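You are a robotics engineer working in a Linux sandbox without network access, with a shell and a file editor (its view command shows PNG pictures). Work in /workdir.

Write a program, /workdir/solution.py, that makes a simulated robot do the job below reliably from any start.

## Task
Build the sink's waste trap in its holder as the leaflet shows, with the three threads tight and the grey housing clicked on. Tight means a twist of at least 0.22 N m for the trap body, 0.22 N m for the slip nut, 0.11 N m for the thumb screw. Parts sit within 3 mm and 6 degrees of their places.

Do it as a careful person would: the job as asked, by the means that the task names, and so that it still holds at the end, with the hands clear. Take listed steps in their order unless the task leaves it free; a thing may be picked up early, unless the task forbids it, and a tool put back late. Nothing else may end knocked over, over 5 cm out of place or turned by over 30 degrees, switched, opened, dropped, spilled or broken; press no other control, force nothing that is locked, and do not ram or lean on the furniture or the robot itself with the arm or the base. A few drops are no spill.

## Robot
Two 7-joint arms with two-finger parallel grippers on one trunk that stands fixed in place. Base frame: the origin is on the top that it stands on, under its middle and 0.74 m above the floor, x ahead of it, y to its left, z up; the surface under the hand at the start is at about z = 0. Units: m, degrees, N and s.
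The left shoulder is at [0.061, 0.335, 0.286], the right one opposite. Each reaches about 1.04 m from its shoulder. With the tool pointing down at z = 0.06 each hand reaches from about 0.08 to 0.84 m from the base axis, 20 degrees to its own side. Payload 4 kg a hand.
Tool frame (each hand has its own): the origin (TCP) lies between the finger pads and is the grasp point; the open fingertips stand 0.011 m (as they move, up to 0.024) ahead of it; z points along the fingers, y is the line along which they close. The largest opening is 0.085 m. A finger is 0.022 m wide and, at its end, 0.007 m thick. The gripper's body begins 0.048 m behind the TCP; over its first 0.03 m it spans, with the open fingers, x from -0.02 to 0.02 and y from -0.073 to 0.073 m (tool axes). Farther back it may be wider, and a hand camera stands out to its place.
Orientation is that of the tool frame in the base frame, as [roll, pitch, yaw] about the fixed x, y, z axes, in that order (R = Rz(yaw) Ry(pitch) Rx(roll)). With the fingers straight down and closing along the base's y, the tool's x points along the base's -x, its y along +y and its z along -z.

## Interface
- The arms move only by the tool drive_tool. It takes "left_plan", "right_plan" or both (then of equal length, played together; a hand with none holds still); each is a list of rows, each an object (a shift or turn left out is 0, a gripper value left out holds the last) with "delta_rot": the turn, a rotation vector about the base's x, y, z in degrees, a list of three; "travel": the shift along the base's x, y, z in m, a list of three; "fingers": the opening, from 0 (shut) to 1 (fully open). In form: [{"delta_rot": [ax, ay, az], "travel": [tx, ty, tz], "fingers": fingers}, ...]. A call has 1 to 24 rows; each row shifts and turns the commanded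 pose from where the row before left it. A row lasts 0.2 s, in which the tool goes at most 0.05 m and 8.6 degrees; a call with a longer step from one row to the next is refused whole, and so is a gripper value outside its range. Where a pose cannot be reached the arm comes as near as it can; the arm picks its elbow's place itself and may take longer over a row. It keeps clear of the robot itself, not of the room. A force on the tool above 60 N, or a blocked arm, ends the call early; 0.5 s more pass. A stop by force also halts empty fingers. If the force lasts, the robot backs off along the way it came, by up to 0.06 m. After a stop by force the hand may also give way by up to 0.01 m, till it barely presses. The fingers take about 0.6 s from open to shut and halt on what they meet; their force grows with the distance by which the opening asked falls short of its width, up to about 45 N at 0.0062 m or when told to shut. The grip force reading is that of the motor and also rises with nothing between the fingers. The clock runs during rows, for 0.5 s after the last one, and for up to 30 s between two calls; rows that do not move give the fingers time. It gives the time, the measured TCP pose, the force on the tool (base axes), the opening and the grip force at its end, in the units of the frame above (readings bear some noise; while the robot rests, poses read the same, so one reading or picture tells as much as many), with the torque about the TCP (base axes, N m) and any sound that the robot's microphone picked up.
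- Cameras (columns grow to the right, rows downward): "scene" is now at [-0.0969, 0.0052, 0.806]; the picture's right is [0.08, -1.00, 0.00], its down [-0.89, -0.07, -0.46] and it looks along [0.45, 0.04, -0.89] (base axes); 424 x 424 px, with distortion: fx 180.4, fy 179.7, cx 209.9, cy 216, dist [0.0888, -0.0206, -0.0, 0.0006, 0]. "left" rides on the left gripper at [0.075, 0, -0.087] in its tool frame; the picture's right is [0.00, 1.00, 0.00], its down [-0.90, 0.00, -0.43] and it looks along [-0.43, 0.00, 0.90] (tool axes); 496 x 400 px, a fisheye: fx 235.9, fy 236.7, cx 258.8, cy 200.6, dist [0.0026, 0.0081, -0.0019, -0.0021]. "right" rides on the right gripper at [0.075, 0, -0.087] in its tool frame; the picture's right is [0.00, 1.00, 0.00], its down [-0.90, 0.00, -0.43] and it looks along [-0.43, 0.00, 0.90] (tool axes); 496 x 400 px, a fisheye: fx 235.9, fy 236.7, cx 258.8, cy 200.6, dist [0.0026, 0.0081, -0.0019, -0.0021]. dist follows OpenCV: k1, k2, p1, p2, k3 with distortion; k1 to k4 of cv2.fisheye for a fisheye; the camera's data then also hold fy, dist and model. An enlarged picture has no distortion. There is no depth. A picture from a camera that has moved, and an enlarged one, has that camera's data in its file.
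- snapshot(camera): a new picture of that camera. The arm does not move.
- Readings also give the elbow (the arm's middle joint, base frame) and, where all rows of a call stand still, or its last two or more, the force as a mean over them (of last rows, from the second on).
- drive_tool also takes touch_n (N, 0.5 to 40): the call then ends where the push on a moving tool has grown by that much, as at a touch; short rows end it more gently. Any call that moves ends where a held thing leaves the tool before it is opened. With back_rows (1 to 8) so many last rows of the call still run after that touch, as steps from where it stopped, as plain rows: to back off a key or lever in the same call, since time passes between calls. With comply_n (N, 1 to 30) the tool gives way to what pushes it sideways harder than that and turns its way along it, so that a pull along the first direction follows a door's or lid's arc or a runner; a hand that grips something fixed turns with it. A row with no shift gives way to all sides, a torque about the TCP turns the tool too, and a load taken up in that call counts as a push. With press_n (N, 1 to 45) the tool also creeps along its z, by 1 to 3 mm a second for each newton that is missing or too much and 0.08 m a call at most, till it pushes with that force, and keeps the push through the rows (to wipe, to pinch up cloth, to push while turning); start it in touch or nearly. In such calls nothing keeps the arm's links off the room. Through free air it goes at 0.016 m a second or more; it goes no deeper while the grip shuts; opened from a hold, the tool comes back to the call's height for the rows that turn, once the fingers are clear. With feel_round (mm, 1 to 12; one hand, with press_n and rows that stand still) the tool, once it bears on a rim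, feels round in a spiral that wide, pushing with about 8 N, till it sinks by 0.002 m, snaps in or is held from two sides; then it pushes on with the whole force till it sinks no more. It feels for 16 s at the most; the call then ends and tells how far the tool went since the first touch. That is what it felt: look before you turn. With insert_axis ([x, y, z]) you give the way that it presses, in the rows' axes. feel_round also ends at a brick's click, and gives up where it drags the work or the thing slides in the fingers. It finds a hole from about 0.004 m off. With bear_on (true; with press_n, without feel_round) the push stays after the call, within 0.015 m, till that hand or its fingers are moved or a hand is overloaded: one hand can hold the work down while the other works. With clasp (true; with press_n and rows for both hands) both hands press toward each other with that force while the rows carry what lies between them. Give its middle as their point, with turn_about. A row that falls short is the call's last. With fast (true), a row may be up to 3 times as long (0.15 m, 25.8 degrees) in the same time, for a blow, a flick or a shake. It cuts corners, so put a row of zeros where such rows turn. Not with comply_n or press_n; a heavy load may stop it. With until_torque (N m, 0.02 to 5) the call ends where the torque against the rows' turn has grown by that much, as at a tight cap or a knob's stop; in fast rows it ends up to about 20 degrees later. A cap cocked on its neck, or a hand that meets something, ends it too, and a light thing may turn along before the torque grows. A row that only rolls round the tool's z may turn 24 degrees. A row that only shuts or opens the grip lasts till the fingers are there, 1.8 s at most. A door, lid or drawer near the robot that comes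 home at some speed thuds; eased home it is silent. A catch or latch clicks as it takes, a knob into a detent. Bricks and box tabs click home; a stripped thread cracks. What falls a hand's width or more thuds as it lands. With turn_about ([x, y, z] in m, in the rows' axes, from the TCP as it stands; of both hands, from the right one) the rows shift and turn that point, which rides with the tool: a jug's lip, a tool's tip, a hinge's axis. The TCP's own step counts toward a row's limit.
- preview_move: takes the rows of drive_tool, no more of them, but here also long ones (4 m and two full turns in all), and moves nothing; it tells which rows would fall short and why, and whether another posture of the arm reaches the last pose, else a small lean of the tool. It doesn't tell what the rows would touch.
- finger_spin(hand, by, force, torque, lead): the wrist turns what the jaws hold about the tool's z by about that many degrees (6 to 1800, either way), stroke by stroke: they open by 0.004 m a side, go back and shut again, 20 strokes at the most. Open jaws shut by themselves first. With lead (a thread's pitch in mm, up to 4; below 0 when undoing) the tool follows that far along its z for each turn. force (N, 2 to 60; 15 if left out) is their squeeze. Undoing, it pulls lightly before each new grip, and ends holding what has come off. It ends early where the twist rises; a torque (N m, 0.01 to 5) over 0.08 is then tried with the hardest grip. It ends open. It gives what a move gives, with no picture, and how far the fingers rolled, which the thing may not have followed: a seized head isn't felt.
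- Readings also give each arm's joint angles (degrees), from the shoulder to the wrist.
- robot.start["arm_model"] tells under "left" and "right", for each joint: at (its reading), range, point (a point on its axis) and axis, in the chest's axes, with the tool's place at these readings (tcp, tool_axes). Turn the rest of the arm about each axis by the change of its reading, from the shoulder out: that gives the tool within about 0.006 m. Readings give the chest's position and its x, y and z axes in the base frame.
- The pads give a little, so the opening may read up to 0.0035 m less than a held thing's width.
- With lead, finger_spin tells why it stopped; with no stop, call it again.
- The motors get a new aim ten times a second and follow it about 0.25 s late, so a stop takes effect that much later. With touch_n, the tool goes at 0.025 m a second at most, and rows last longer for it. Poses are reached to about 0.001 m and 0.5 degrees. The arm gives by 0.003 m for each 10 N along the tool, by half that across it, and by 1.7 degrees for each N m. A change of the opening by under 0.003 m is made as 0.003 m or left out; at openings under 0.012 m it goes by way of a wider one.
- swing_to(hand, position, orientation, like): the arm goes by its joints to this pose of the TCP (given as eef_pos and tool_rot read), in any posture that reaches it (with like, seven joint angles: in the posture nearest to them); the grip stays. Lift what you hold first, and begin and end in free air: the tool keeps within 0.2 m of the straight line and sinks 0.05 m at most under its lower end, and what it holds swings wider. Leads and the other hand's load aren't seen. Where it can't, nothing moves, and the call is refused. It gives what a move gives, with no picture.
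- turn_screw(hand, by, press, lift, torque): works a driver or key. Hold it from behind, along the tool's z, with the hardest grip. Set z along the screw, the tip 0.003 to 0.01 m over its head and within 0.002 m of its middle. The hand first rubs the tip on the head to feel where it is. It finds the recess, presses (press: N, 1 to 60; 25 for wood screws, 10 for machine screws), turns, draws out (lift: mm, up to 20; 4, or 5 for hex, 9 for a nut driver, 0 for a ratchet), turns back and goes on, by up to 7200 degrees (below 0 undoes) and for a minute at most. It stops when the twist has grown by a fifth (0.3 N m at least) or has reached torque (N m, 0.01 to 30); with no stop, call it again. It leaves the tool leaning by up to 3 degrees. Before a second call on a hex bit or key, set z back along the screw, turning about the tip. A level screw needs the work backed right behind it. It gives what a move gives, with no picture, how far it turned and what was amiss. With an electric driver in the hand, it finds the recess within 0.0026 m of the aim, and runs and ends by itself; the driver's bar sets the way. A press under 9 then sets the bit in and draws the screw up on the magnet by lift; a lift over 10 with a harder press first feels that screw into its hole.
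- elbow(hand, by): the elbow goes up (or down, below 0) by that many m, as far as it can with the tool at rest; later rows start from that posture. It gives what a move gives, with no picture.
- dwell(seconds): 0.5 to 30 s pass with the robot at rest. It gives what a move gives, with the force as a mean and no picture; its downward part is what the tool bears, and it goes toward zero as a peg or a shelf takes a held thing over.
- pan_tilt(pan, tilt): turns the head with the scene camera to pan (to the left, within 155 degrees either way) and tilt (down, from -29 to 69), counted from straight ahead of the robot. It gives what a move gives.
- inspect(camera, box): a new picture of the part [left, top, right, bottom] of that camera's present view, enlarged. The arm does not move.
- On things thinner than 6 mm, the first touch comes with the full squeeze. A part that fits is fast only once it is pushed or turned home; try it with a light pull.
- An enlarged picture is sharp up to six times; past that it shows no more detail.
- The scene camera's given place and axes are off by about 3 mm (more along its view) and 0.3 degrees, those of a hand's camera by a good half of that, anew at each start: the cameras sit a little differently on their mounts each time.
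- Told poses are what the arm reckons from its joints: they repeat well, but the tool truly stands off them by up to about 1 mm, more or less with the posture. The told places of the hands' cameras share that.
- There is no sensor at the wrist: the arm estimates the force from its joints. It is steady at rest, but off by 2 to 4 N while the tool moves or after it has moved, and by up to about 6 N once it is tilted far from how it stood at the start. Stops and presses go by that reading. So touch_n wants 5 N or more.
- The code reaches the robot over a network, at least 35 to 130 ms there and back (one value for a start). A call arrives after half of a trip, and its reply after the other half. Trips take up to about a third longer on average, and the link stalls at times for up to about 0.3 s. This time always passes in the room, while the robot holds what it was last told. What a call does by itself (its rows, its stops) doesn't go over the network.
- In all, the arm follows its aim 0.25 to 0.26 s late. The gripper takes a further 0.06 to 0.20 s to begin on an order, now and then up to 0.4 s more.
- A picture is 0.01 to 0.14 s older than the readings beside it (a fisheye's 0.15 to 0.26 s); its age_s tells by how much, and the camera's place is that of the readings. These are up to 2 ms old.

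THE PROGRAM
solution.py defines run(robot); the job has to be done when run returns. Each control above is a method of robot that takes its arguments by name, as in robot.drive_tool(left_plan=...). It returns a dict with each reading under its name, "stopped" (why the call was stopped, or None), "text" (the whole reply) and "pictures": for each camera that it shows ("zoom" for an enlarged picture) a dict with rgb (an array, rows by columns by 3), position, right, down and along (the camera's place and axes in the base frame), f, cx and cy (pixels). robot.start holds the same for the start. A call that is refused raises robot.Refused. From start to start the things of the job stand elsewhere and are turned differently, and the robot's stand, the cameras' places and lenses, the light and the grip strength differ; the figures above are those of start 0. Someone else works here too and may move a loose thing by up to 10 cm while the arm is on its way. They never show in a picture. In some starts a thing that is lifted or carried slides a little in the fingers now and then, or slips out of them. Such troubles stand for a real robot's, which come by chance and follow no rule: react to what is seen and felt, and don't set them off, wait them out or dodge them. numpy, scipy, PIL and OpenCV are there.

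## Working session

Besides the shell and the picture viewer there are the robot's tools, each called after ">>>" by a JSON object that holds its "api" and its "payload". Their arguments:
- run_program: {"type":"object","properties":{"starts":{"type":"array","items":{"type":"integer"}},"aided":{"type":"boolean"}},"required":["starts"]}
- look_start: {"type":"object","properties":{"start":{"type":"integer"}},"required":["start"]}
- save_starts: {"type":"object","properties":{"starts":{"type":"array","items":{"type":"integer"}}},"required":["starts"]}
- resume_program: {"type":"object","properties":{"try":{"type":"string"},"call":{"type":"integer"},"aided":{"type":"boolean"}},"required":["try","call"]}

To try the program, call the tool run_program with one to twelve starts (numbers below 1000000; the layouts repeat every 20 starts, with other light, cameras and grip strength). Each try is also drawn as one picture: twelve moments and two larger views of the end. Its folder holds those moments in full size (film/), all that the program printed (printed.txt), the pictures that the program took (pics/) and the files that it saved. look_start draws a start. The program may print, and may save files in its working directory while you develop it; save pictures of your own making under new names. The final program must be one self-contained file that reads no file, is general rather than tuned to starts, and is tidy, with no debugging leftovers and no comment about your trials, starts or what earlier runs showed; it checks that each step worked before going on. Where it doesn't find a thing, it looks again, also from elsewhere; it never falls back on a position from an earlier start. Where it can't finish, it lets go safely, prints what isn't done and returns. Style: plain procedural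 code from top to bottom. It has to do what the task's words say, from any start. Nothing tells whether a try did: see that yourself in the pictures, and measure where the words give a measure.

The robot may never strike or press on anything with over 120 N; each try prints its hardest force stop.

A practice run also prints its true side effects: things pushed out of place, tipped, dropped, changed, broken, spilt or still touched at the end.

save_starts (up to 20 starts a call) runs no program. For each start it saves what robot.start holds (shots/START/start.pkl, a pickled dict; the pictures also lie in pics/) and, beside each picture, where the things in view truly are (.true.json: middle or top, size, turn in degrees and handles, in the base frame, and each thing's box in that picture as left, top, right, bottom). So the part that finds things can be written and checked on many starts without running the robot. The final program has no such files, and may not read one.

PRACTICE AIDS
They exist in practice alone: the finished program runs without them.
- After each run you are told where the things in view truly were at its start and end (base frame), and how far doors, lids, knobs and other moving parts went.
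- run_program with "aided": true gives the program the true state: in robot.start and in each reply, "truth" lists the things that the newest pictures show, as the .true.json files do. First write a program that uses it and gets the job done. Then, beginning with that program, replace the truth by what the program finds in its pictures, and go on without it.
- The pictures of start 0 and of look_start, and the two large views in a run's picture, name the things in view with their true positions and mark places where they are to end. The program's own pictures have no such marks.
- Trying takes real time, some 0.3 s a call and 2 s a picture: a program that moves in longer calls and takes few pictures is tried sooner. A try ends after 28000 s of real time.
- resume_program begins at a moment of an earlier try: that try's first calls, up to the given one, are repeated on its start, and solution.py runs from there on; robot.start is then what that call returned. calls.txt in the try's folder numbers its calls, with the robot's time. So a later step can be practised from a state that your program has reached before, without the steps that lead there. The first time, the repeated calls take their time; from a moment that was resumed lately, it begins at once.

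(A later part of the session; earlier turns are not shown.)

```bash
cd /workdir/dev; sed -n 78,98p p2.py; cat p4.py
```

```text
def within_solid(body, points):
    column = (np.hypot(points[..., 0], points[..., 1]) * 5000 + 0.5).astype(int)
    row = (points[..., 2] * 5000 + 1.5).astype(int)
    rows, columns = body['cells'].shape
    return body['cells'][np.clip(row, 0, rows - 1), np.minimum(column, columns - 1)]


def ring_points(radius, height, count):
    a = np.arange(count) * 2 * np.pi / count
    return (np.c_[radius * np.cos(a), radius * np.sin(a), np.full(count, height)],
            np.c_[-np.sin(a), np.cos(a), np.zeros(count)])


def line_points(a, b, spacing):
    count = int(norm(b - a) / spacing) + 1
    share = (np.arange(count)[:, None] + 0.5) / count
    return a + share * (b - a), np.tile(unit(b - a), (count, 1))


def solid_edges(body, eye, spacing):


# ---------------------------------------------------------------- planning

PARKED = np.array([-75.0, 10, 0, 95, 0, 75, 0])
ROOMY = 0.025
APPROACH = 0.075
SCREW_IN_BLOCK = 0.006


def obstacles(*without):
    parts = [part_posts(name, pose) for name, pose in job['poses'].items() if name not in without]
    return np.vstack([fixed_posts(), job['clutter'], job['rail'], *parts])


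def parked_balls(hand):
    return np.vstack([arm_balls(hand, PARKED), placed(forward(hand, PARKED)[2], gripper_balls(0.085)[:3])])


def posture(hand, poses, balls, posts, near=None):
    """The room along these neighbouring tool poses and the joints at the first, in the best posture."""
    best = -1.0, None
    idle = body_balls(other(hand)) if job['steadying'] == other(hand) else parked_balls(other(hand))
    for swivel in (0, 25, -25, 50, -50):
        chain = [solve_arm(hand, poses[0], swivel, near)]
        for pose in poses[1:]:
            chain.append(None if chain[-1] is None else solve_arm(hand, pose, swivel, chain[-1]))
        if chain[-1] is None or np.abs(np.diff(chain, axis=0)).max(initial=0) > 50:
            continue
        room = min(ROOMY, *[arm_gap(hand, joints, balls, posts, idle) for joints in chain])
        spare = min((JOINT_LIMITS - np.abs(chain)).min(), 15)
        score = room * (1 - abs(swivel) / 150) * (0.5 + spare / 30) if room > 0 else room
        if score > best[0]:
            best = score, chain[0]
        if score > ROOMY * 0.8:
            break
    return best


def way_room(hand, start, end, balls, posts, idle):
    """The least room on a swing from one posture to another; near its ends less is needed."""
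    count = int(np.abs(end - start).max() / 4) + 3
    room = ROOMY
    for share in np.linspace(0, 1, count):
        joints = start + share * (end - start)
        ends = placed(forward(hand, joints)[2], balls)
        gap = min(arm_gap(hand, joints, balls, posts, idle), (ends[:, 2] - ends[:, 3]).min())
        room = min(room, gap + max(0, 0.02 - 0.002 * np.abs(end - start).max() * min(share, 1 - share)))
        if room < 0:
            break
    return room


def raised(hand, joints, heights):
    """Postures above this one, with the tool as it is or else pointing down."""
    tool = forward(hand, joints)[2]
    level = aligning(tool[:3, 2], -Z) @ tool[:3, :3]
    out = unit((tool[:3, 3] - shoulder(hand)) * [1, 1, 0])
    for height in heights:
        place = tool[:3, 3] + max(height - tool[2, 3], 0.03) * Z
        for pose in (frame(place, tool[:3, :3]), frame(place, level), frame(place + 0.08 * out, level)):
            higher = solve_arm(hand, pose, near=joints)
            if higher is not None and np.abs(higher - joints).max() < 70:
                yield higher
                break


def find_way(hand, goal, balls, posts):
    """Postures that lead to the goal with room to spare, over as low a way as will do."""
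    start, idle = joints_of(hand), body_balls(other(hand))[::2]
    heights = (0.14, 0.22, 0.32, 0.42)
    firsts, lasts = [start, *raised(hand, start, heights)], [goal, *raised(hand, goal, heights)]
    rooms, best = {}, (-1.0, None)
    for middle in ([], [np.array([0.0, 10, 0, 85, 0, 85, goal[6]])]):
        for i, k in sorted(np.ndindex(len(firsts), len(lasts)), key=lambda pair: (max(pair), sum(pair))):
            way = [start, *[firsts[i]] * (i > 0), *middle, *[lasts[k]] * (k > 0), goal]
            room = ROOMY
            for a, b in zip(way, way[1:]):
                key = a.tobytes(), b.tobytes()
                if key not in rooms:
                    rooms[key] = way_room(hand, a, b, balls, posts, idle)
                room = min(room, rooms[key])
                if room <= best[0]:
                    break
            if room >= 0.02:
                return way[1:]
            best = max(best, (room, way[1:]), key=lambda option: option[0])
    if best[0] < 0.003:
        raise Setback('there is no clear way for the arm')
    return best[1]


def swing_along(hand, goal, pose=None):
    """Swings in pieces that are short enough for the tool to follow the way that was checked."""
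    start = joints_of(hand)
    places = np.array([forward(hand, joints)[2][:3, 3] for joints in np.linspace(start, goal, 9)])
    bulge = np.linalg.norm(places - np.linspace(places[0], places[-1], 9), axis=1).max()
    if bulge > 0.12 or places[:, 2].min() < places[[0, -1], 2].min() - 0.025:
        swing_along(hand, (start + goal) / 2)
    swing(hand, goal, pose)


def tool_balls(hand):
    """The gripper and what it holds, in the tool's frame."""
    grip = job['load'].get(hand)
    return np.vstack([gripper_balls(width_of(hand))] + ([part_balls(grip['name'], grip['held'])] if grip else []))


def travel(hand, joints, pose=None):
    if joints is not PARKED and not job['steadying']:
        park(other(hand))
    way = find_way(hand, joints, tool_balls(hand), obstacles())
    for stop in way[:-1]:
        swing_along(hand, stop)
    swing_along(hand, joints, pose)
    if joints is not PARKED:
        drive(hand, [{}] * 3)


def park(hand):
    if norm(tool_of(hand)[:3, 3] - forward(hand, PARKED)[2][:3, 3]) > 0.02:
        travel(hand, PARKED)


def attitude_of(pose):
    """Whether a part stands (0), lies (90) or is upside down (180)."""
    return 90 * round(angle_between(pose[:3, 2], Z) / 90)


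def opening_for(width):
    return width + (11 * MM if width < 0.01 else 18 * MM)


def pinch(point, width, axes, beyond=8 * MM):
    """The tool's pose with its fingertips that far beyond a point, but clear of the table."""
    tool = frame(point + (beyond - tip_reach(width)) * axes[:, 2], axes)
    lowest = apply(tool, tip_reach(width) * Z)[2] - 11 * MM * abs(axes[2, 0])
    return shifted(tool, max(0, 2 * MM - lowest) * Z)


def grips_on(name, pose, pitch):
    """The grips on a part with the tool leaning by pitch, as (tool pose, width)."""
    if name in RINGS:
        wall = np.ptp(SOLIDS[name][0]['corners'][:, 0])
        for yaw in range(0, 360, 15):
            axes = downward(yaw, pitch)
            tips = pose[:3, 3] + (radius_of(name) - wall / 2) * axes[:, 1] + (0.5 * MM + 8 * MM * abs(axes[2, 0])) * Z
            yield frame(tips - tip_reach(wall) * axes[:, 2], axes), wall
        return
    width, deep, height, ledge = np.array(GRIPS[name]) * MM
    axis, lying = pose[:3, 2], attitude_of(pose) == 90
    for yaw in heading(axis) + np.array([0, 180]) if lying else range(0, 360, 15):
        axes = downward(yaw, pitch)
        along = axis @ axes
        if along[2] < -0.99:
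            yield pinch(apply(pose, deep * Z), width, axes, 0), width
        elif along[2] < 0.25 or not lying:
            clear = ledge + 11 * MM * abs(along[0]) + 8 * MM * max(0, -along[2])
            yield pinch(apply(pose, max(height, clear) * Z), width, axes), width
        if lying and abs(pitch) <= 25 and name == 'body':
            yield pinch(apply(pose @ OUTLET, 0.049 * Z), 0.031, downward(yaw + 90, pitch)), 0.031
            if along[2] > -0.05:
                yield pinch(apply(pose, 0.006 * Z), 0.057, axes), 0.057
        elif lying and abs(pitch) <= 25 and height_of(name) < 0.065:
            yield pinch(middle_of(name, pose), height_of(name), downward(yaw + 90, pitch)), height_of(name)


def backed(tool, by=APPROACH):
    """The pose from which the hand comes in: back along the fingers, and mostly up."""
    return shifted(tool, by * unit(Z - tool[:3, 2]))


def grip_options(name, pose, pitches, posts, hands=HANDS, wanted=lambda held: True):
    """The grips that can be reached, the best first; pitches are listed from the most welcome on."""
    if name in RINGS:
        posts = posts[posts[:, 4] > pose[2, 3] + 2 * MM]
    options = []
    for rank, pitch in enumerate(pitches):
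        for tool, width in [*grips_on(name, pose, pitch), *(grips_on(name, pose, -pitch) if pitch else ())]:
            balls, held = gripper_balls(opening_for(width)), inverse(tool) @ pose
            way_in = [backed(tool), backed(tool, APPROACH / 2), tool]
            lifted = np.vstack([part_balls(name, way @ held) for way in way_in[:2]])
            if not wanted(held) or min(gap_to_posts(placed(tool, balls), posts), gap_to_posts(lifted, fixed_posts())) < 0:
                continue
            for hand in hands:
                room, joints = posture(hand, way_in, balls, posts, joints_of(hand))
                stretch = norm((pose[:3, 3] - shoulder(hand))[:2])
                if room > 1.5 * MM:
                    merit = min(room, 0.018) + 0.1 * room - 0.005 * rank - 0.01 * abs(stretch - 0.35)
                    options.append({'name': name, 'hand': hand, 'held': held, 'width': width, 'joints': joints,
                                    'room': room, 'merit': merit - 1e-5 * abs(joints[6] - 90)})
        if any(option['room'] > 0.015 for option in options):
            break
    return sorted(options, key=lambda option: -option['merit'])


def lean_of(held):
    """The angle between a held part's axis and the way back along the tool."""
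    return angle_between(held[:3, 2], -Z)


def direct_grips(name, pose, posts, hands=HANDS):
    """The grips with which a part can go into the trap."""
    return [] if attitude_of(pose) else grip_options(name, pose, (0, 15), posts, hands)


def righting_grips(name, pose, posts):
    """The grips with which a part can be stood upright."""
    pitches = (45, 35, 25, 55) if attitude_of(pose) else (0, 15, 30, 45, 60)
    return grip_options(name, pose, pitches, posts, wanted=lambda held: lean_of(held) < 70)


def shifting_grips(name, pose, posts):
    """The grips with which a part can only be laid down elsewhere."""
    pitches = {0: (), 90: (0, 12, 25), 180: (45, 55)}[attitude_of(pose)]
    return grip_options(name, pose, pitches, posts)


def site_posts():
    """The room that the finished trap needs, with the circle that its outlet sweeps."""
    x, y, _ = job['poses']['holder'][:3, 3]
    return np.array([(x, y, 0.03, 0, 0.225), (x, y, 0.066, 0.082, 0.122)])


def free_spots(near, posts):
    """Places in front of the robot where a part could be put down, the best first."""
    spots = np.array([(x, y, 0.0) for x in np.arange(0.17, 0.5, 0.02) for y in np.arange(-0.35, 0.56, 0.02)])
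    posts = posts[posts[:, 0] < 0.62]
    room = (np.hypot(spots[:, :1] - posts[:, 0], spots[:, 1:2] - posts[:, 1]) - posts[:, 2]).min(1)
    merit = np.minimum(room, 0.09) - 0.05 * np.linalg.norm(spots - near, axis=1)
    chosen = []
    for k in np.argsort(-merit):
        if room[k] > 0.04 and all(norm(spots[k] - spot) > 0.07 for spot in chosen):
            chosen.append(spots[k])
    return chosen[:8]


def put_down_option(grip, targets, posts, rise=0.04, enough=0.8 * ROOMY):
    """The roomiest of these poses for a part that is held this way, as (room, pose, joints above it)."""
    hand, opened = grip['hand'], gripper_balls(opening_for(grip['width']))
    balls = np.vstack([opened, part_balls(grip['name'], grip['held'])])
    best = -1.0, None, None
    for target in targets:
        tool = target @ inverse(grip['held'])
        if tool[2, 2] > -0.3 or gap_to_posts(placed(tool, balls), posts) <= best[0]:
            continue
        room, joints = posture(hand, [shifted(tool, rise * Z), tool], balls, posts, joints_of(hand))
        room = min(room, posture(hand, [tool, backed(tool)], opened, posts)[0])
        if room > best[0]:
            best = room, target, joints
        if room > enough:
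            break
    return best


def resting_pose(name, attitude, spot, yaw, roll=0.0):
    """A part over a spot of the table: standing (0), lying (90) or upside down (180)."""
    axes = about_z(yaw) @ about_y(attitude) @ about_z(roll)
    rise = radius_of(name) if attitude == 90 else height_of(name) / 2
    return frame(np.asarray(spot) + rise * Z - height_of(name) / 2 * axes[:, 2], axes)


def on_table(name, axes, spot):
    """The pose in which a part that is turned this way touches the table at a spot."""
    pose = frame(spot - height_of(name) / 2 * axes[:, 2], axes)
    rims = [apply(pose @ body['pose'], ring_points(r, z, 24)[0]) for body in SOLIDS[name] for r, z in body['corners']]
    return shifted(pose, -np.vstack(rims)[:, 2].min() * Z)


def plan_put_down(grip, near):
    """Where a held part can be put: upright if the grip allows, the screw in its block, or else lying."""
    name, lean, back = grip['name'], lean_of(grip['held']), unit(-grip['held'][2, :3] * [1, 1, 0])
    attitude = 0 if lean < 74 else 90 if lean < 115 else 75
    turned = [about_z(yaw) @ turn(np.cross(back, Z), attitude) for yaw in range(0, 360, 30)]
    if name == 'screw' and attitude == 0:
        hole = job['poses']['block'][:3, 3] + SCREW_IN_BLOCK * Z
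        return put_down_option(grip, [frame(hole, a) for a in turned], obstacles(name, 'block'), 0.05)
    posts = np.vstack([obstacles(name), site_posts()])
    targets = (on_table(name, axes, spot) for spot in free_spots(near, posts) for axes in turned)
    if attitude == 90:
        targets = (t for t in targets if any(g['room'] > 0.015 for g in righting_grips(name, t, posts)))
    return put_down_option(grip, targets, posts)


def plan_regrip(name, posts):
    """The grip by which a part is best brought nearer to standing free; None if there is none."""
    pose, best = job['poses'][name], (2 * MM, None)
    for grips in (righting_grips, shifting_grips):
        for grip in grips(name, pose, posts)[:6]:
            if grip['room'] > best[0] + 3 * MM * bool(best[1]):
                room = min(grip['room'], plan_put_down(grip, pose[:3, 3])[0])
                best = max(best, (room, dict(grip, room=room)), key=lambda option: option[0])
        if best[0] > 6 * MM:
            break
    return best[1]


def ease_of(name, posts):
    """The room that the best way of taking a part has among these obstacles."""
    grips = direct_grips(name, job['poses'][name], posts)[:1] or [plan_regrip(name, posts)]
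    return grips[0]['room'] if grips[0] else 0.0


def shut_in(name):
    """Whether the growing trap would hit a loose part or keep the hands from it."""
    pose, earlier = job['poses'][name], ORDER[:ORDER.index(name) + 1]
    if name in RINGS or norm((pose[:3, 3] - job['poses']['holder'][:3, 3])[:2]) > 0.22:
        return False
    if gap_to_posts(part_balls(name, pose), site_posts()) < 6 * MM:
        return True
    later = ease_of(name, np.vstack([obstacles(*earlier), site_posts()]))
    return later < 6 * MM and ease_of(name, obstacles(name)) > later + MM
```

```bash
cd /workdir/dev; cat p5.py
```

```text
# ---------------------------------------------------------------- finding things

CELL = 1.25 * MM
TALLEST = 0.15
LOOKOUTS = ((0.14, 0.55), (0.2, 0.02), (0.36, 0.28), (0.38, -0.12), (0.2, -0.3), (0.06, 0.17), (0.06, -0.17),
            (0.45, 0.55), (0.45, -0.45), (0.12, -0.58), (0.58, 0.1))


def top_view(views, low, high, cell=CELL):
    """Pictures from one place, redrawn as a camera there would see the table if it looked straight down."""
    eye = views[-1]['pose'][:3, 3]
    xs, ys = np.arange(high[0], low[0], -cell), np.arange(high[1], low[1], -cell)
    table = np.dstack([*np.meshgrid(xs, ys, indexing='ij'), np.zeros((len(xs), len(ys)))])
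    total, weight = np.zeros(table.shape, np.float32), np.zeros(table.shape[:2], np.float32)
    for view in views:
        pixels = project(view, table).astype(np.float32)
        inset = np.minimum(pixels, np.array(view['rgb'].shape[1::-1]) - 1 - pixels).min(2)
        share = np.clip(inset, 0, 20) * (view['f'][0] / 500) ** 4
        total += cv2.remap(view['rgb'], pixels, None, cv2.INTER_CUBIC) * share[..., None]
        weight += share
    return {'pose': frame(eye, np.c_[-Y, -X, -Z]), 'f': np.full(2, eye[2] / cell), 'model': None, 'dist': None,
            'middle': (high - eye[:2])[::-1] / cell, 'rgb': np.clip(total / (weight[..., None] + 1e-9), 0, 255),
            'shown': weight > 0, 'sharp': weight > 5, 'table': table, 'cell': cell}


def tones(rgb):
    """Brightness, redness and yellowness, all as logarithms."""
    r, g, b = np.moveaxis(np.log(rgb + 6), -1, 0)
    return np.stack([(r + g + b) / 3, r - g, g - b], -1)


def against_table(view):
    """The view's tones less those of the bare table, which are fitted as a smooth surface."""
    tone = tones(cv2.GaussianBlur(view['rgb'], (0, 0), 0.8))
    coarse, shown = tone[::8, ::8], view['shown'][::8, ::8]
    x, y, _ = np.moveaxis(view['table'][::8, ::8], -1, 0)
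    wood = shown & (coarse[..., 1] > 0.03) & (coarse[..., 2] > 0.12) & (x > 0) & (x < 0.42)
    table = usual = np.median(coarse[wood], 0)
    x, y = x - x[wood].mean(), y - y[wood].mean()
    terms = np.dstack([x ** 0, x, y, x * x, x * y, y * y]).reshape(-1, 6)
    for _ in range(4):
        miss = (coarse - table) / (0.3, 0.05, 0.08)
        weighted = terms.T * (np.exp(-(miss ** 2).sum(2)) * shown).ravel()
        normal = weighted @ terms + np.diag([0, 1, 1, 3, 3, 3]) * 3
        table = usual + (terms @ np.linalg.solve(normal, weighted @ (coarse - usual).reshape(-1, 3))).reshape(coarse.shape)
    return tone - cv2.resize(table.astype(np.float32), tone.shape[1::-1])


def disc(view, radius):
    return cv2.getStructuringElement(cv2.MORPH_ELLIPSE, (2 * round(radius / view['cell']) + 1,) * 2)


def shadow_of(view, balls):
    """The part of a top view that these balls cover."""
    cover = np.zeros(view['shown'].shape, np.uint8)
    balls = balls[view['pose'][2, 3] - balls[:, 2] > 2.5 * balls[:, 3]]
    for ball, pixel in zip(balls, project(view, balls[:, :3])):
        radius = ball[3] / MM * pixels_per_mm(view, ball[:3]) * 1.15
        cv2.circle(cover, pixel.round().astype(int).tolist(), int(radius) + 1, 1, -1)
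    return cover.astype(bool)


def post_balls(posts):
    return np.vstack([np.zeros((0, 4))] + [rod((x, y, bottom), (x, y, top), radius) for x, y, radius, bottom, top in posts])


def read_table(view):
    """Adds to a top view where it shows the robot, and where anything else than the bare table."""
    view['tones'] = against_table(view)
    bright, red, yellow = np.moveaxis(view['tones'], -1, 0)
    hue = np.hypot(red / 0.085, (yellow - 0.15 * np.minimum(bright, 0)) / 0.13)
    view['oddness'] = np.max([hue, bright / -0.7, bright / 0.45], 0) * view['shown']
    things = view['oddness'] > 1
    view['things'] = things.astype(np.float32)
    robot = [body_balls(hand) for hand in HANDS] + [post_balls(fixed_posts()[fixed_posts()[:, 4] < 0.35])]
    view['robot'] = shadow_of(view, np.vstack(robot))
    view['shore'] = cv2.distanceTransform((things | ~view['shown']).astype(np.uint8), cv2.DIST_L2, 3)
    return view


def likeness(view, shade):
    """For each pixel, how near its colour is to this shade."""
    if shade not in view:
        middle, spread = np.array(SHADES[shade], np.float32)
        near = np.exp(-0.5 * (((view['tones'] - middle) / spread) ** 2).sum(2))
        view[shade] = cv2.dilate(near * view.get('shown', True), np.ones((2, 2)))
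    return view[shade]


def skin_points(view, name, pose):
    """Points spread evenly over what the view shows of the part's main solid."""
    corners, eye = SOLIDS[name][0]['corners'], view['pose'][:3, 3]
    points, areas = [], []
    for a, b in zip(corners, np.roll(corners, -1, 0)):
        out = unit(np.array([b[1] - a[1], a[0] - b[0]]))
        for radius, height in line_points(a, b, 0.012)[0] + 0.3 * MM * out:
            ring = ring_points(radius, height, 16)[0]
            normals = (unit(ring * [1, 1, 0]) * out[0] + out[1] * Z) @ pose[:3, :3].T
            facing = (normals * unit(eye - apply(pose, ring))).sum(1) * (normals[:, 2] > -0.1)
            points.append(ring)
            areas.append(np.maximum(facing, 0) * (1.3 + normals[:, 2]) * radius * min(norm(b - a), 0.012))
    points, areas = np.vstack(points), np.concatenate(areas)
    areas = np.cumsum(areas * unhidden(apply(pose, points), eye, [(name, pose)], ()))
    return points[np.searchsorted(areas, (np.arange(32) + 0.5) / 32 * areas[-1])]


def attitudes(name):
    """The poses in which a part may rest over the origin: as it is laid out, or else any way."""
    if name in RINGS:
        return [frame(RAIL * Z / (2 if name in job['handled'] else 1))]
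    standing = [frame(axes=about_z(yaw)) for yaw in YAWS.get(name, [0])]
    rolls = (79, -79) if name == 'body' else (0,)
    lying = [resting_pose(name, 90, 0, yaw, roll) for yaw in range(0, 360, 15) for roll in rolls]
    if name in FOOTPRINTS or name not in job['handled']:
        return lying if name in ('body', 'screw') else standing
    inverted = [resting_pose(name, 180, 0, yaw) for yaw in YAWS.get(name, [0])]
    return standing + inverted + lying * (name != 'strainer')


def resting_freedoms(name, pose):
    if abs(pose[2, 2]) > 0.9:
        return slides(X, Y) + (tilts(Z) if name in YAWS else [])
    return slides(X, Y) + (tilts(Z, pose[:3, 2]) if name == 'body' else tilts(Z))


def colour_match(view, name, pose, shifts):
    pixels = project(view, apply(pose, skin_points(view, name, pose)) + shifts[:, None])
    colour = sample(likeness(view, COLOURS[name]), pixels).mean(1)
    if name == 'holder':
        pixels = project(view, apply(pose, ring_points(0.039, 0.012, 24)[0]) + shifts[:, None])
        colour *= np.minimum(3 * sample(likeness(view, 'brown'), pixels).mean(1), 1)
    return colour


def edge_match(view, name, pose, shifts, blur):
    points, ways = visible_edges(view, name, pose, spacing=4 * MM)
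    if len(points) < 12:
        return np.zeros(len(shifts))
    normals = edge_normals(view, pose, points, ways)[1]
    pixels = project(view, apply(pose, points) + shifts[:, None])
    strength = edge_strength(gradients(view, blur * pixels_per_mm(view, pose[:3, 3])), pixels, normals)
    return (strength / (strength + 5)).mean(1)


def outline(view, name, pose):
    """The convex outline of the part in a view, in pixels."""
    rims = [apply(body['pose'], ring_points(r, z, 24)[0]) for body in SOLIDS[name] for r, z in body['corners']]
    return cv2.convexHull(project(view, apply(pose, np.vstack(rims))).astype(np.float32))[:, 0]


def apartness(view, name, pose, shifts):
    """How much of the picture just around the part is bare table."""
    corners = outline(view, name, pose)
    ends = np.roll(corners, -1, 0)
    lengths = np.cumsum(np.linalg.norm(ends - corners, axis=1))
    k = np.searchsorted(lengths, (np.arange(24) + 0.5) / 24 * lengths[-1])
    along = unit(ends - corners)[k]
    halo = ends[k] - along * (lengths[k] - (np.arange(24) + 0.5) / 24 * lengths[-1])[:, None]
    halo += np.c_[along[:, 1], -along[:, 0]] * 6 * MM / view['cell']
    middle = middle_of(name, pose)
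    moves = project(view, middle + shifts) - project(view, middle)
    return 1 - sample(view['things'], halo + moves[:, None]).mean(1)


def match(view, name, pose, shifts, blur):
    """How well colour, edges and surroundings fit the part at each of these shifts."""
    scores = np.sqrt(colour_match(view, name, pose, shifts)) * (0.3 + 0.7 * apartness(view, name, pose, shifts))
    best = np.argsort(-scores)[:400]
    edges = np.zeros(len(shifts))
    edges[best] = edge_match(view, name, pose, shifts[best], blur)
    return scores * edges


def judged(view, name, pose):
    """A pose near this one that matches the top view best, as (score, name, pose)."""
    pose = refine(view, name, pose, resting_freedoms(name, pose), slack=3.0)[1]
    return match(view, name, pose, np.zeros((1, 3)), 1.0)[0] / USUAL_MATCH[name], name, pose


def covered(view, margin):
    """The part of a top view that the known things cover."""
    cover = np.zeros(view['shown'].shape, np.uint8)
    for name, pose in job['poses'].items():
        cv2.fillConvexPoly(cover, outline(view, name, pose).round().astype(np.int32), 1)
        if name in FOOTPRINTS:
            cover |= shadow_of(view, post_balls(part_posts(name, pose)))
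    return cv2.dilate(cover, disc(view, margin)).astype(bool)


def sightings(view, name):
    """The places where the top view may show the part, as (score, name, pose)."""
    size = 2 * round(radius_of(name) / view['cell']) + 1
    known = covered(view, 3 * MM)
    share = cv2.blur(likeness(view, COLOURS[name]) * ~known, (size, size))
    hidden = cv2.erode(view['robot'].astype(np.uint8), disc(view, 0.025)) | known | ~view['sharp']
    likely = (share > LEAST_SHARE.get(name, 0.2)) & (view['shore'] * view['cell'] < 0.04) & (hidden == 0)
    step = 2 if name == 'screw' else 3
    spots = view['table'][::step, ::step].reshape(-1, 3)
    pixels = project(view, spots + min(height_of(name) / 2, 0.028) * Z)
    spots = spots[(sample(likely.astype(np.float32), pixels) > 0.5) & in_picture(view, pixels) & (spots[:, 0] < 0.68)]
    for doubted, place in job['doubts']:
        if doubted == name:
            spots = spots[np.linalg.norm((spots - place)[:, :2], axis=1) > 0.015]
    patches = np.unique((spots / 0.2).round(), axis=0, return_inverse=True)[1].ravel()
    rough = []
    for patch in np.unique(patches):
        middle = spots[patches == patch].mean(0)
        for attitude in attitudes(name):
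            pose, shifts = shifted(attitude, middle), spots[patches == patch] - middle
            scores = match(view, name, pose, shifts, 1.7)
            rough += [(scores[k], shifted(pose, shifts[k])) for k in np.argsort(-scores)[:40:3]]
    chosen = []
    for _, pose in sorted(rough, key=lambda option: -option[0]):
        if len(chosen) < 6 and all(norm((pose - p)[:3] * [0.02, 0.02, 0.02, 1]) > 0.012 for p in chosen):
            chosen.append(pose)
    return [judged(view, name, pose) for pose in chosen]


def identify(view):
    """Looks in a top view for everything whose place is not known; the surest finds come first."""
    for least, later in ((0.8, ['tube', 'screw']), (0.56, ['tube', 'screw']), (0.56, [])):
        found = [option for name in missing() if name not in later for option in sightings(view, name)]
        for score, name, pose in sorted(found, key=lambda option: -option[0]):
            if score > least and name in missing() and share_under(view, covered(view, MM), name, pose) < 0.4:
                job['poses'][name] = pose


def share_under(view, mask, name, pose):
    return sample(mask.astype(np.float32), project(view, apply(pose, skin_points(view, name, pose)))).mean()


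def missing():
    return [name for name in USUAL_MATCH if name not in job['poses'] and name not in held_names()]


def rail_posts():
    """The thin rest of the rings, which lies along the line through them."""
    places = [job['poses'][name][:3, 3] for name in RINGS if name in job['poses'] and name not in job['handled']]
    if len(places) == 3:
        along = unit(places[2] - places[0])
        line = np.linspace(places[0] - 0.027 * along, places[2] + 0.027 * along, 22)
        job['rail'] = np.array([(x, y, 0.011, 0, RAIL) for x, y, _ in line])
    return job['rail']


def strange_things(view):
    """Where a top view shows any thing, and where one that is neither known nor a mere shadow."""
    things = cv2.morphologyEx(view['things'], cv2.MORPH_OPEN, disc(view, 2.5 * MM))
    things = cv2.morphologyEx(things, cv2.MORPH_CLOSE, disc(view, 6 * MM)).astype(np.uint8)
    _, holes, sizes, _ = cv2.connectedComponentsWithStats(1 - things)
    things |= (sizes[:, cv2.CC_STAT_AREA] * view['cell'] ** 2 < 0.004)[holes]
    known = covered(view, 6 * MM) | view['robot'] | shadow_of(view, post_balls(rail_posts()))
    patches = ndimage.label(cv2.morphologyEx(things * ~known, cv2.MORPH_OPEN, disc(view, 5 * MM)))[0]
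    plain = cv2.erode((view['oddness'] > 1.45).astype(np.uint8), disc(view, 2.5 * MM))
    return things, np.isin(patches, np.setdiff1d(patches[plain > 0], 0)).astype(np.uint8)


def clutter_in(view):
    """Whatever else is on the table, as posts that are as tall as the picture allows.

    A large white sheet is a leaflet on its stand, which slopes away from its near edge.
    """
    things, strange = strange_things(view)
    large = cv2.morphologyEx(strange * (likeness(view, 'blue') < 0.1), cv2.MORPH_OPEN, disc(view, 0.05))
    leaflet = cv2.dilate(large, disc(view, 0.025)) > 0
    x = view['table'][..., 0]
    near_edge = np.maximum.accumulate(np.where(strange, -1, x)[::-1], 0)[::-1]
    tallest = np.where(leaflet, 0.005 + 1.6 * (x - near_edge), TALLEST)
    room = (cv2.dilate(things, disc(view, 4 * MM)) | ~view['shown']).astype(np.float32)
    inland = cv2.distanceTransform(strange, cv2.DIST_L2, 3) * view['cell']
    posts = []
    for step, zone in ((7, inland < 0.04), (28, inland > 0.03)):
        cells = (strange * zone * (x > 0) * (x < 0.75))[::step, ::step] > 0
        feet, heights = view['table'][::step, ::step][cells], np.arange(0.006, 0.28, 0.006)
        filled = sample(room, project(view, feet[:, None] + heights[:, None] * Z)) > 0.5
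        tops = np.minimum(0.006 + 0.006 * np.cumprod(filled, axis=1).sum(1), tallest[::step, ::step][cells])
        size = np.full(len(feet), 0.75 * step * view['cell'])
        posts.append(np.c_[feet[:, :2], size, 0 * size, tops])
    return np.vstack(posts)


def held_names():
    return [grip['name'] for grip in job['load'].values()]


def recheck(view):
    """Forgets the loose things that a top view shows to have left their places."""
    for name, pose in list(job['poses'].items()):
        if name != 'holder' and not in_trap(name):
            del job['poses'][name]
            hidden = share_under(view, covered(view, MM) | view['robot'] | ~view['sharp'], name, pose) > 0.3
            if hidden or judged(view, name, pose)[0] > 0.5:
                job['poses'][name] = pose
            else:
                job['last_seen'][name] = pose[:3, 3]


def survey():
    """Looks the whole table over with the head camera."""
    for hand in HANDS:
        park(hand)
    act('pan_tilt', pan=0, tilt=63)
    wide = snapshot('scene')
    job['head_axes'] = wide['told'][:3, :3]
    tiles = [enlarge('scene', [(x + a, y + b, 0) for a in (-0.21, 0.21) for b in (-0.2, 0.2)], wide)
             for x in (0.1, 0.48) for y in (-0.46, -0.1, 0.26, 0.6)]
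    view = job['overview'] = read_table(top_view([wide, *tiles], np.array([-0.15, -0.85]), np.array([0.85, 0.9])))
    recheck(view)
    identify(view)
    job['clutter'] = clutter_in(view)


def visit(hands, tools):
    """Takes an empty hand to the first of these tool poses that has room; gives that hand, or None."""
    for tool in tools:
        for hand in hands:
            room, joints = posture(hand, [tool], tool_balls(hand), obstacles(), joints_of(hand))
            if room > 0.01 and hand not in job['load']:
                travel(hand, joints, tool)
                return hand
    return None


def look_down(spot):
    """Looks at a piece of the table with a hand camera, for what the head cannot see."""
    spot = np.array([*spot[:2], 0])
    tools = [frame(spot + 0.42 * Z - downward(yaw) @ CAMERA_MOUNT, downward(yaw))
             for yaw in (0, 45, -45, 90, -90, 135, -135, 180)]
    hand = visit(sorted(HANDS, key=lambda h: norm(shoulder(h) - spot)), tools)
    if hand:
        views = [snapshot(hand), enlarge(hand, [spot + (a, b, 0) for a in (-0.2, 0.2) for b in (-0.2, 0.2)])]
        view = read_table(top_view(views, spot[:2] - 0.33, spot[:2] + 0.33))
        view['sharp'] &= np.abs(view['table'] - spot).max(2) < 0.23
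        identify(view)
        job['clutter'] = clutter_in(job['overview'])


def search(names):
    """Makes sure that the places of these things are known."""
    def lacking():
        return [name for name in names if name in missing()]

    if lacking():
        survey()
    for spot in [job['last_seen'][name] for name in lacking() if name in job['last_seen']] + list(LOOKOUTS):
        if lacking():
            look_down(spot)
    if lacking():
        job['doubts'].clear()
        job['handled'].update(lacking())
        raise Setback(f'the {lacking()[0]} is nowhere to be seen')
```

```bash
cd /workdir/dev; cat p6.py
```

```text
# ---------------------------------------------------------------- looking closely

GOOD_FIT = 0.35


def close_up(hand, *things, margin=8 * MM):
    """An enlarged picture of these (name, pose) things from a hand camera."""
    balls = np.vstack([part_balls(name, pose) for name, pose in things])
    view = enlarge(hand, (balls[:, None, :3] + around(0, 5 * MM + margin)).reshape(-1, 3))
    view['tones'] = tones(cv2.GaussianBlur(view['rgb'], (0, 0), 1.0)) - job['lens'][hand]['table']
    view['boxes'] = finger_boxes(hand)
    return view


def neighbours(name, pose):
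    """The other things that may hide some of a part."""
    return [(n, p) for n, p in job['poses'].items()
            if n not in (name, 'holder') and norm(middle_of(n, p) - middle_of(name, pose)) < 0.1]


def best_fit(view, name, starts, shifts, freedoms, others):
    """Searches from these poses over these shifts and refines; gives the share that matched and the pose."""
    rough = [best_shift(view, name, start, shifts, 0.8, others, view['boxes']) for start in starts]
    fits = []
    for _, pose in sorted(rough, key=lambda option: -option[0])[:2]:
        fits.append(refine(view, name, pose, freedoms(name, pose), others, view['boxes'], 1.5))
    return max(fits, key=lambda option: option[0])


def has_colour(view, name, pose, others=()):
    points = apply(pose, skin_points(view, name, pose))
    points = points[unhidden(points, view['pose'][:3, 3], others, view['boxes'])]
    return len(points) > 3 and sample(likeness(view, COLOURS[name]), project(view, points)).mean() > 0.08


def look_at(hand, name):
    """Measures a loose thing from near by; if it is not where it was, its place is forgotten."""
    pose = job['poses'].pop(name)
    middle, others = middle_of(name, pose), neighbours(name, pose)
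    if name in RINGS:
        starts = [frame(pose[:3, 3] * [1, 1, 0] + height * Z) for height in (0, RAIL)]
    else:
        spins = (-20, -10, 0, 10, 20) if name in YAWS or attitude_of(pose) == 90 else (0,)
        starts = [nudged(pose, np.r_[0, 0, 0, spin * Z], middle) for spin in spins]
    view = close_up(hand, (name, pose), margin=0.016)
    quality, pose = best_fit(view, name, starts, lattice(X, Y, 0.014, 1.4 * MM), resting_freedoms, others)
    job['last_seen'][name] = middle
    if quality < GOOD_FIT or not has_colour(view, name, pose, others):
        job['doubts'].append((name, middle))
        raise Setback(f'the {name} is not where it was seen')
    job['poses'][name] = pose
    return pose


def held_freedoms(name, pose):
    axes = () if name in RINGS else pose[:3, :3].T if name == 'body' else pose[:3, :2].T
    return slides(X, Y, Z) + tilts(*axes)


def fit_held(view, grip):
    """Measures how a part sits in the fingers, where it may have slid or turned."""
    name, tool = grip['name'], tool_of(grip['hand'])
    pose = tool @ grip['held']
    pads = apply(tool, (tip_reach(grip['width']) - 8 * MM) * Z)
    starts = [nudged(pose, np.r_[0, 0, 0, tip * tool[:3, 1]], pads) for tip in (0, -7, 7, -15, 15)]
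    shifts = lattice(tool[:3, 0], tool[:3, 2], 0.014, 1.2 * MM)
    fits = [refine(view, name, pose, held_freedoms(name, pose), (), view['boxes'], 1.5),
            best_fit(view, name, starts[:1] if name in RINGS else starts, shifts, held_freedoms, ())]
    quality, pose = fits[fits[1][0] > fits[0][0] + 0.04]
    if quality < GOOD_FIT:
        raise Setback(f'the {name} cannot be made out in the fingers')
    grip['held'] = inverse(tool) @ pose
    return pose


def solve_mount(seen):
    """The camera's offset on its mount and the holder's place that agree best with these views of it."""
    rows, values = [np.eye(8)[:6] / np.array([2.5 * MM] * 3 + [0.005] * 3)[:, None]], [np.zeros(6)]
    for told, point in seen:
        axes, ray = told[:3, :3], unit(told[:3, :3] @ point)
        weight = (np.eye(3) - 0.75 * np.outer(ray, ray)) / (0.2 * MM)
        rows.append(weight @ np.c_[axes, axes @ np.cross(np.eye(3), point).T, -X, -Y])
        values.append(weight @ (height_of('holder') * Z - apply(told, point)))
    best = np.linalg.lstsq(np.vstack(rows), np.concatenate(values), rcond=None)[0]
    return frame(best[:3], turn(np.degrees(best[3:6]))), best[6:]


def calibrate(hand):
    """Finds how a hand's camera really sits, by looking at the holder from several sides."""
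    holder, seen = job['poses']['holder'], []
    for yaw, height in ((-120, 0.17), (-120, 0.08), (0, 0.08), (0, 0.17), (120, 0.17), (120, 0.08)):
        tools = [frame(holder[:3, 3] + (height + lift) * Z, downward(yaw + spin))
                 for lift in (0, 0.04) for spin in (0, 30, -30)]
        if visit([hand], tools):
            view = close_up(hand, ('holder', frame(holder[:3, 3])), margin=0)
            starts = [holder @ frame(axes=about_z(spin)) for spin in (-6, 0, 6)]
            quality, pose = best_fit(view, 'holder', starts, lattice(X, Y, 0.014, 1.4 * MM),
                                     lambda *_: slides(X, Y, Z) + tilts(Z), neighbours('holder', holder))
            if quality > GOOD_FIT:
                seen.append((view['told'], apply(inverse(view['pose']) @ pose, height_of('holder') * Z)))
                holder = frame(pose[:3, 3] * [1, 1, 0], pose[:3, :3])
    if len(seen) < 3:
        raise Setback('the holder cannot be made out from near by')
    job['mount'][hand], place = solve_mount(seen)
    return frame([*place, 0], holder[:3, :3])


def get_bearings():
    """Finds everything, then measures the holder with both hands and corrects the head's view by it."""
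    search(['holder'])
    for spot in LOOKOUTS[:2]:
        if missing():
            look_down(spot)
    holders = [calibrate(hand) for hand in HANDS]
    shift = np.mean(holders, 0)[:3, 3] - job['poses']['holder'][:3, 3]
    eye = job['overview']['pose']
    for name, pose in job['poses'].items():
        if judged(job['overview'], name, pose)[0] > 0.56:
            job['poses'][name] = shifted(pose, shift)
    job['poses']['holder'] = frame(np.mean(holders, 0)[:3, 3], holders[0][:3, :3])
    job['mount']['scene'] = frame(shift @ job['head_axes'])
    job['overview'].update(pose=shifted(eye, shift), table=job['overview']['table'] + shift)
    job['clutter'] = clutter_in(job['overview'])


# ---------------------------------------------------------------- taking and putting down

def creep(hand, pose, touch=8, step=5 * MM):
    """Goes slowly to a pose; gives how far short of it a touch stopped the hand."""
    stopped = move(hand, pose, step, touch_n=touch)
    if hand in job['load'] and not holding(hand):
        raise Setback(f"the {job['load'][hand]['name']} has slipped out")
    return norm(pose[:3, 3] - tool_of(hand)[:3, 3]) if stopped else 0.0


def holding(hand):
    width = job['load'][hand]['width']
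    return max(width - 5 * MM, 3 * MM) < width_of(hand) < width + 6 * MM


def reach_in(hand, tool):
    """Brings open fingers down around a part."""
    if creep(hand, backed(tool, 2 * MM), touch=10) > 4 * MM:
        raise Setback('something is in the way of the fingers')
    settle(hand, tool)


def squeeze(grip):
    set_fingers(grip['hand'], max(grip['width'] - 0.01, 0))


def approach(grip):
    """Takes the open hand to a part, measures the part, and gives the tool's pose for the grip."""
    hand, name = grip['hand'], grip['name']
    set_fingers(hand, opening_for(grip['width']))
    travel(hand, grip['joints'], backed(job['poses'][name] @ inverse(grip['held'])))
    pose = look_in_trap(hand, name) if in_trap(name) else look_at(hand, name)
    return pose @ inverse(grip['held'])


def pick_up(grip):
    hand, name = grip['hand'], grip['name']
    tool = approach(grip)
    pose = job['poses'][name]
    job['handled'].add(name)
    if name in RINGS and pose[2, 3] < 3 * MM:
        creep(hand, shifted(tool, 4 * MM * Z))
        creep(hand, shifted(tool, -4 * MM * Z), touch=6, step=MM)
        move(hand, shifted(tool_of(hand), 0.5 * MM * Z), rest=2)
    else:
        reach_in(hand, tool)
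    squeeze(grip)
    job['load'][hand] = dict(grip, held=inverse(tool_of(hand)) @ job['poses'].pop(name))
    if not holding(hand):
        raise Setback(f'the fingers did not get hold of the {name}')
    lift_clear(hand)
    if not holding(hand):
        raise Setback(f'the {name} has slipped out')


def lift_clear(hand):
    """Lifts a held part out of whatever it may be in, and goes on along the way that the hand came."""
    grip = job['load'][hand]
    balls = part_balls(grip['name'], tool_of(hand) @ grip['held'])
    posts = obstacles()[len(fixed_posts()):]
    below = np.hypot(*(posts[:, :2] - balls[:, :2].mean(0)).T) < posts[:, 2] + 0.005
    rise = max(posts[below, 4].max(initial=0) + 6 * MM - (balls[:, 2] - balls[:, 3]).min(), 0)
    away = backed(tool_of(hand), max(0.02, 0.06 - rise))
    if move(hand, shifted(tool_of(hand), rise * Z), 0.008) or move(hand, shifted(away, rise * Z), 0.012, rest=2):
        raise Setback(f"the {grip['name']} could not be lifted")


def let_go(hand, rise=APPROACH):
    """Opens the fingers and backs off; the part is taken to stay where it was held."""
    grip = job['load'].pop(hand)
    pose = job['poses'][grip['name']] = tool_of(hand) @ grip['held']
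    job['last_seen'][grip['name']] = pose[:3, 3]
    set_fingers(hand, opening_for(grip['width']))
    move(hand, backed(tool_of(hand), rise), 0.012, rest=3)


def stood_upright(pose, place):
    return frame(place, aligning(pose[:3, 2], Z) @ pose[:3, :3])


def put_down(hand):
    """Puts a held part on a free spot of the table, or the screw in its block."""
    grip = job['load'][hand]
    name = grip['name']
    if name == 'screw':
        search(['block'])
    room, target, joints = plan_put_down(grip, tool_of(hand)[:3, 3] * [1, 1, 0])
    if room < 1.5 * MM:
        raise Setback(f'there is no room to put the {name} down')
    in_block = name == 'screw' and attitude_of(target) == 0
    travel(hand, joints, shifted(target, (0.05 if in_block else 0.04) * Z) @ inverse(grip['held']))
    if in_block:
        target = frame(look_at(hand, 'block')[:3, 3] + SCREW_IN_BLOCK * Z, target[:3, :3])
    pose = fit_held(close_up(hand, (name, tool_of(hand) @ grip['held']), margin=0.014), grip)
    if attitude_of(target) == 0:
        target = stood_upright(pose, target[:3, 3])
    else:
        target = on_table(name, aligning(pose[:3, 2], target[:3, 2]) @ pose[:3, :3], middle_of(name, target) * [1, 1, 0])
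    tool = target @ inverse(grip['held'])
    settle(hand, shifted(tool, (0.02 if in_block else 0.012) * Z), step=0.008)
    short = creep(hand, shifted(tool, -3 * MM * Z), touch=6, step=2 * MM)
    if in_block and short > 8 * MM:
        feel_for_hole(hand)
        short = creep(hand, shifted(tool_of(hand), (tool[2, 3] - tool_of(hand)[2, 3] - 3 * MM) * Z), 6, 2 * MM)
    if short > 8 * MM:
        raise Setback(f'something is in the way under the {name}')
    let_go(hand)
    pose = job['poses'][name]
    job['poses'][name] = stood_upright(pose, [*pose[:2, 3], target[2, 3]]) if attitude_of(target) == 0 else \
        on_table(name, aligning(pose[:3, 2], pose[:3, 2] * [1, 1, 0]) @ pose[:3, :3], middle_of(name, pose) * [1, 1, 0])
    look_at(hand, name)


def feel_for_hole(hand):
    drive(hand, [{}] * 3, press_n=8, feel_round=4, insert_axis=[0, 0, -1])


def regrip(name):
    """Takes a part and puts it down in a better way; if it is boxed in, a neighbour is moved instead."""
    place = job['poses'][name][:3, 3]
    loose = [n for n in ORDER if n in job['poses'] and n not in RINGS and not in_trap(n)]
    for candidate in sorted({name, *loose}, key=lambda n: norm(job['poses'][n][:3, 3] - place)):
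        grip = plan_regrip(candidate, obstacles(candidate)) if norm(job['poses'][candidate][:3, 3] - place) < 0.15 else None
        if grip:
            pick_up(grip)
            return put_down(grip['hand'])
    raise Setback(f'no hand can get at the {name}')


def fetch(name):
    """Gets a part into a hand, upright and held from above; gives the grip."""
    for _ in range(5):
        for hand, grip in list(job['load'].items()):
            if grip['name'] == name and lean_of(grip['held']) < 28:
                return grip
            put_down(hand)
        search([name])
        grips = direct_grips(name, job['poses'][name], obstacles(name, *(job['built'] if in_trap(name) else ())))
        if grips:
            pick_up(grips[0])
        else:
            regrip(name)
    raise Setback(f'the {name} could not be taken from above')


def withdraw():
    """After a setback, takes the hands out of the work; a part that is still held stays in its hand."""
    for hand in sorted(HANDS, key=lambda h: h == job['steadying']):
        tool = tool_of(hand)
        try:
            if hand in job['load'] and not holding(hand):
                grip = job['load'].pop(hand)
                job['last_seen'][grip['name']] = (tool @ grip['held'])[:3, 3]
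            if hand in job['load']:
                if gap_to_posts(placed(tool, tool_balls(hand)), obstacles()) < 0.01 or tool[2, 3] < 0.1:
                    lift_clear(hand)
            elif hand == job['steadying']:
                release_housing()
            elif tool[2, 3] < 0.3:
                set_fingers(hand, min(width_of(hand) + 0.008 * (job['now'][hand + '_gripper_force'] > 5), 0.085))
                creep(hand, backed(tool, 0.06), touch=15)
        except Setback as trouble:
            print(f'While backing off: {trouble}.')
```

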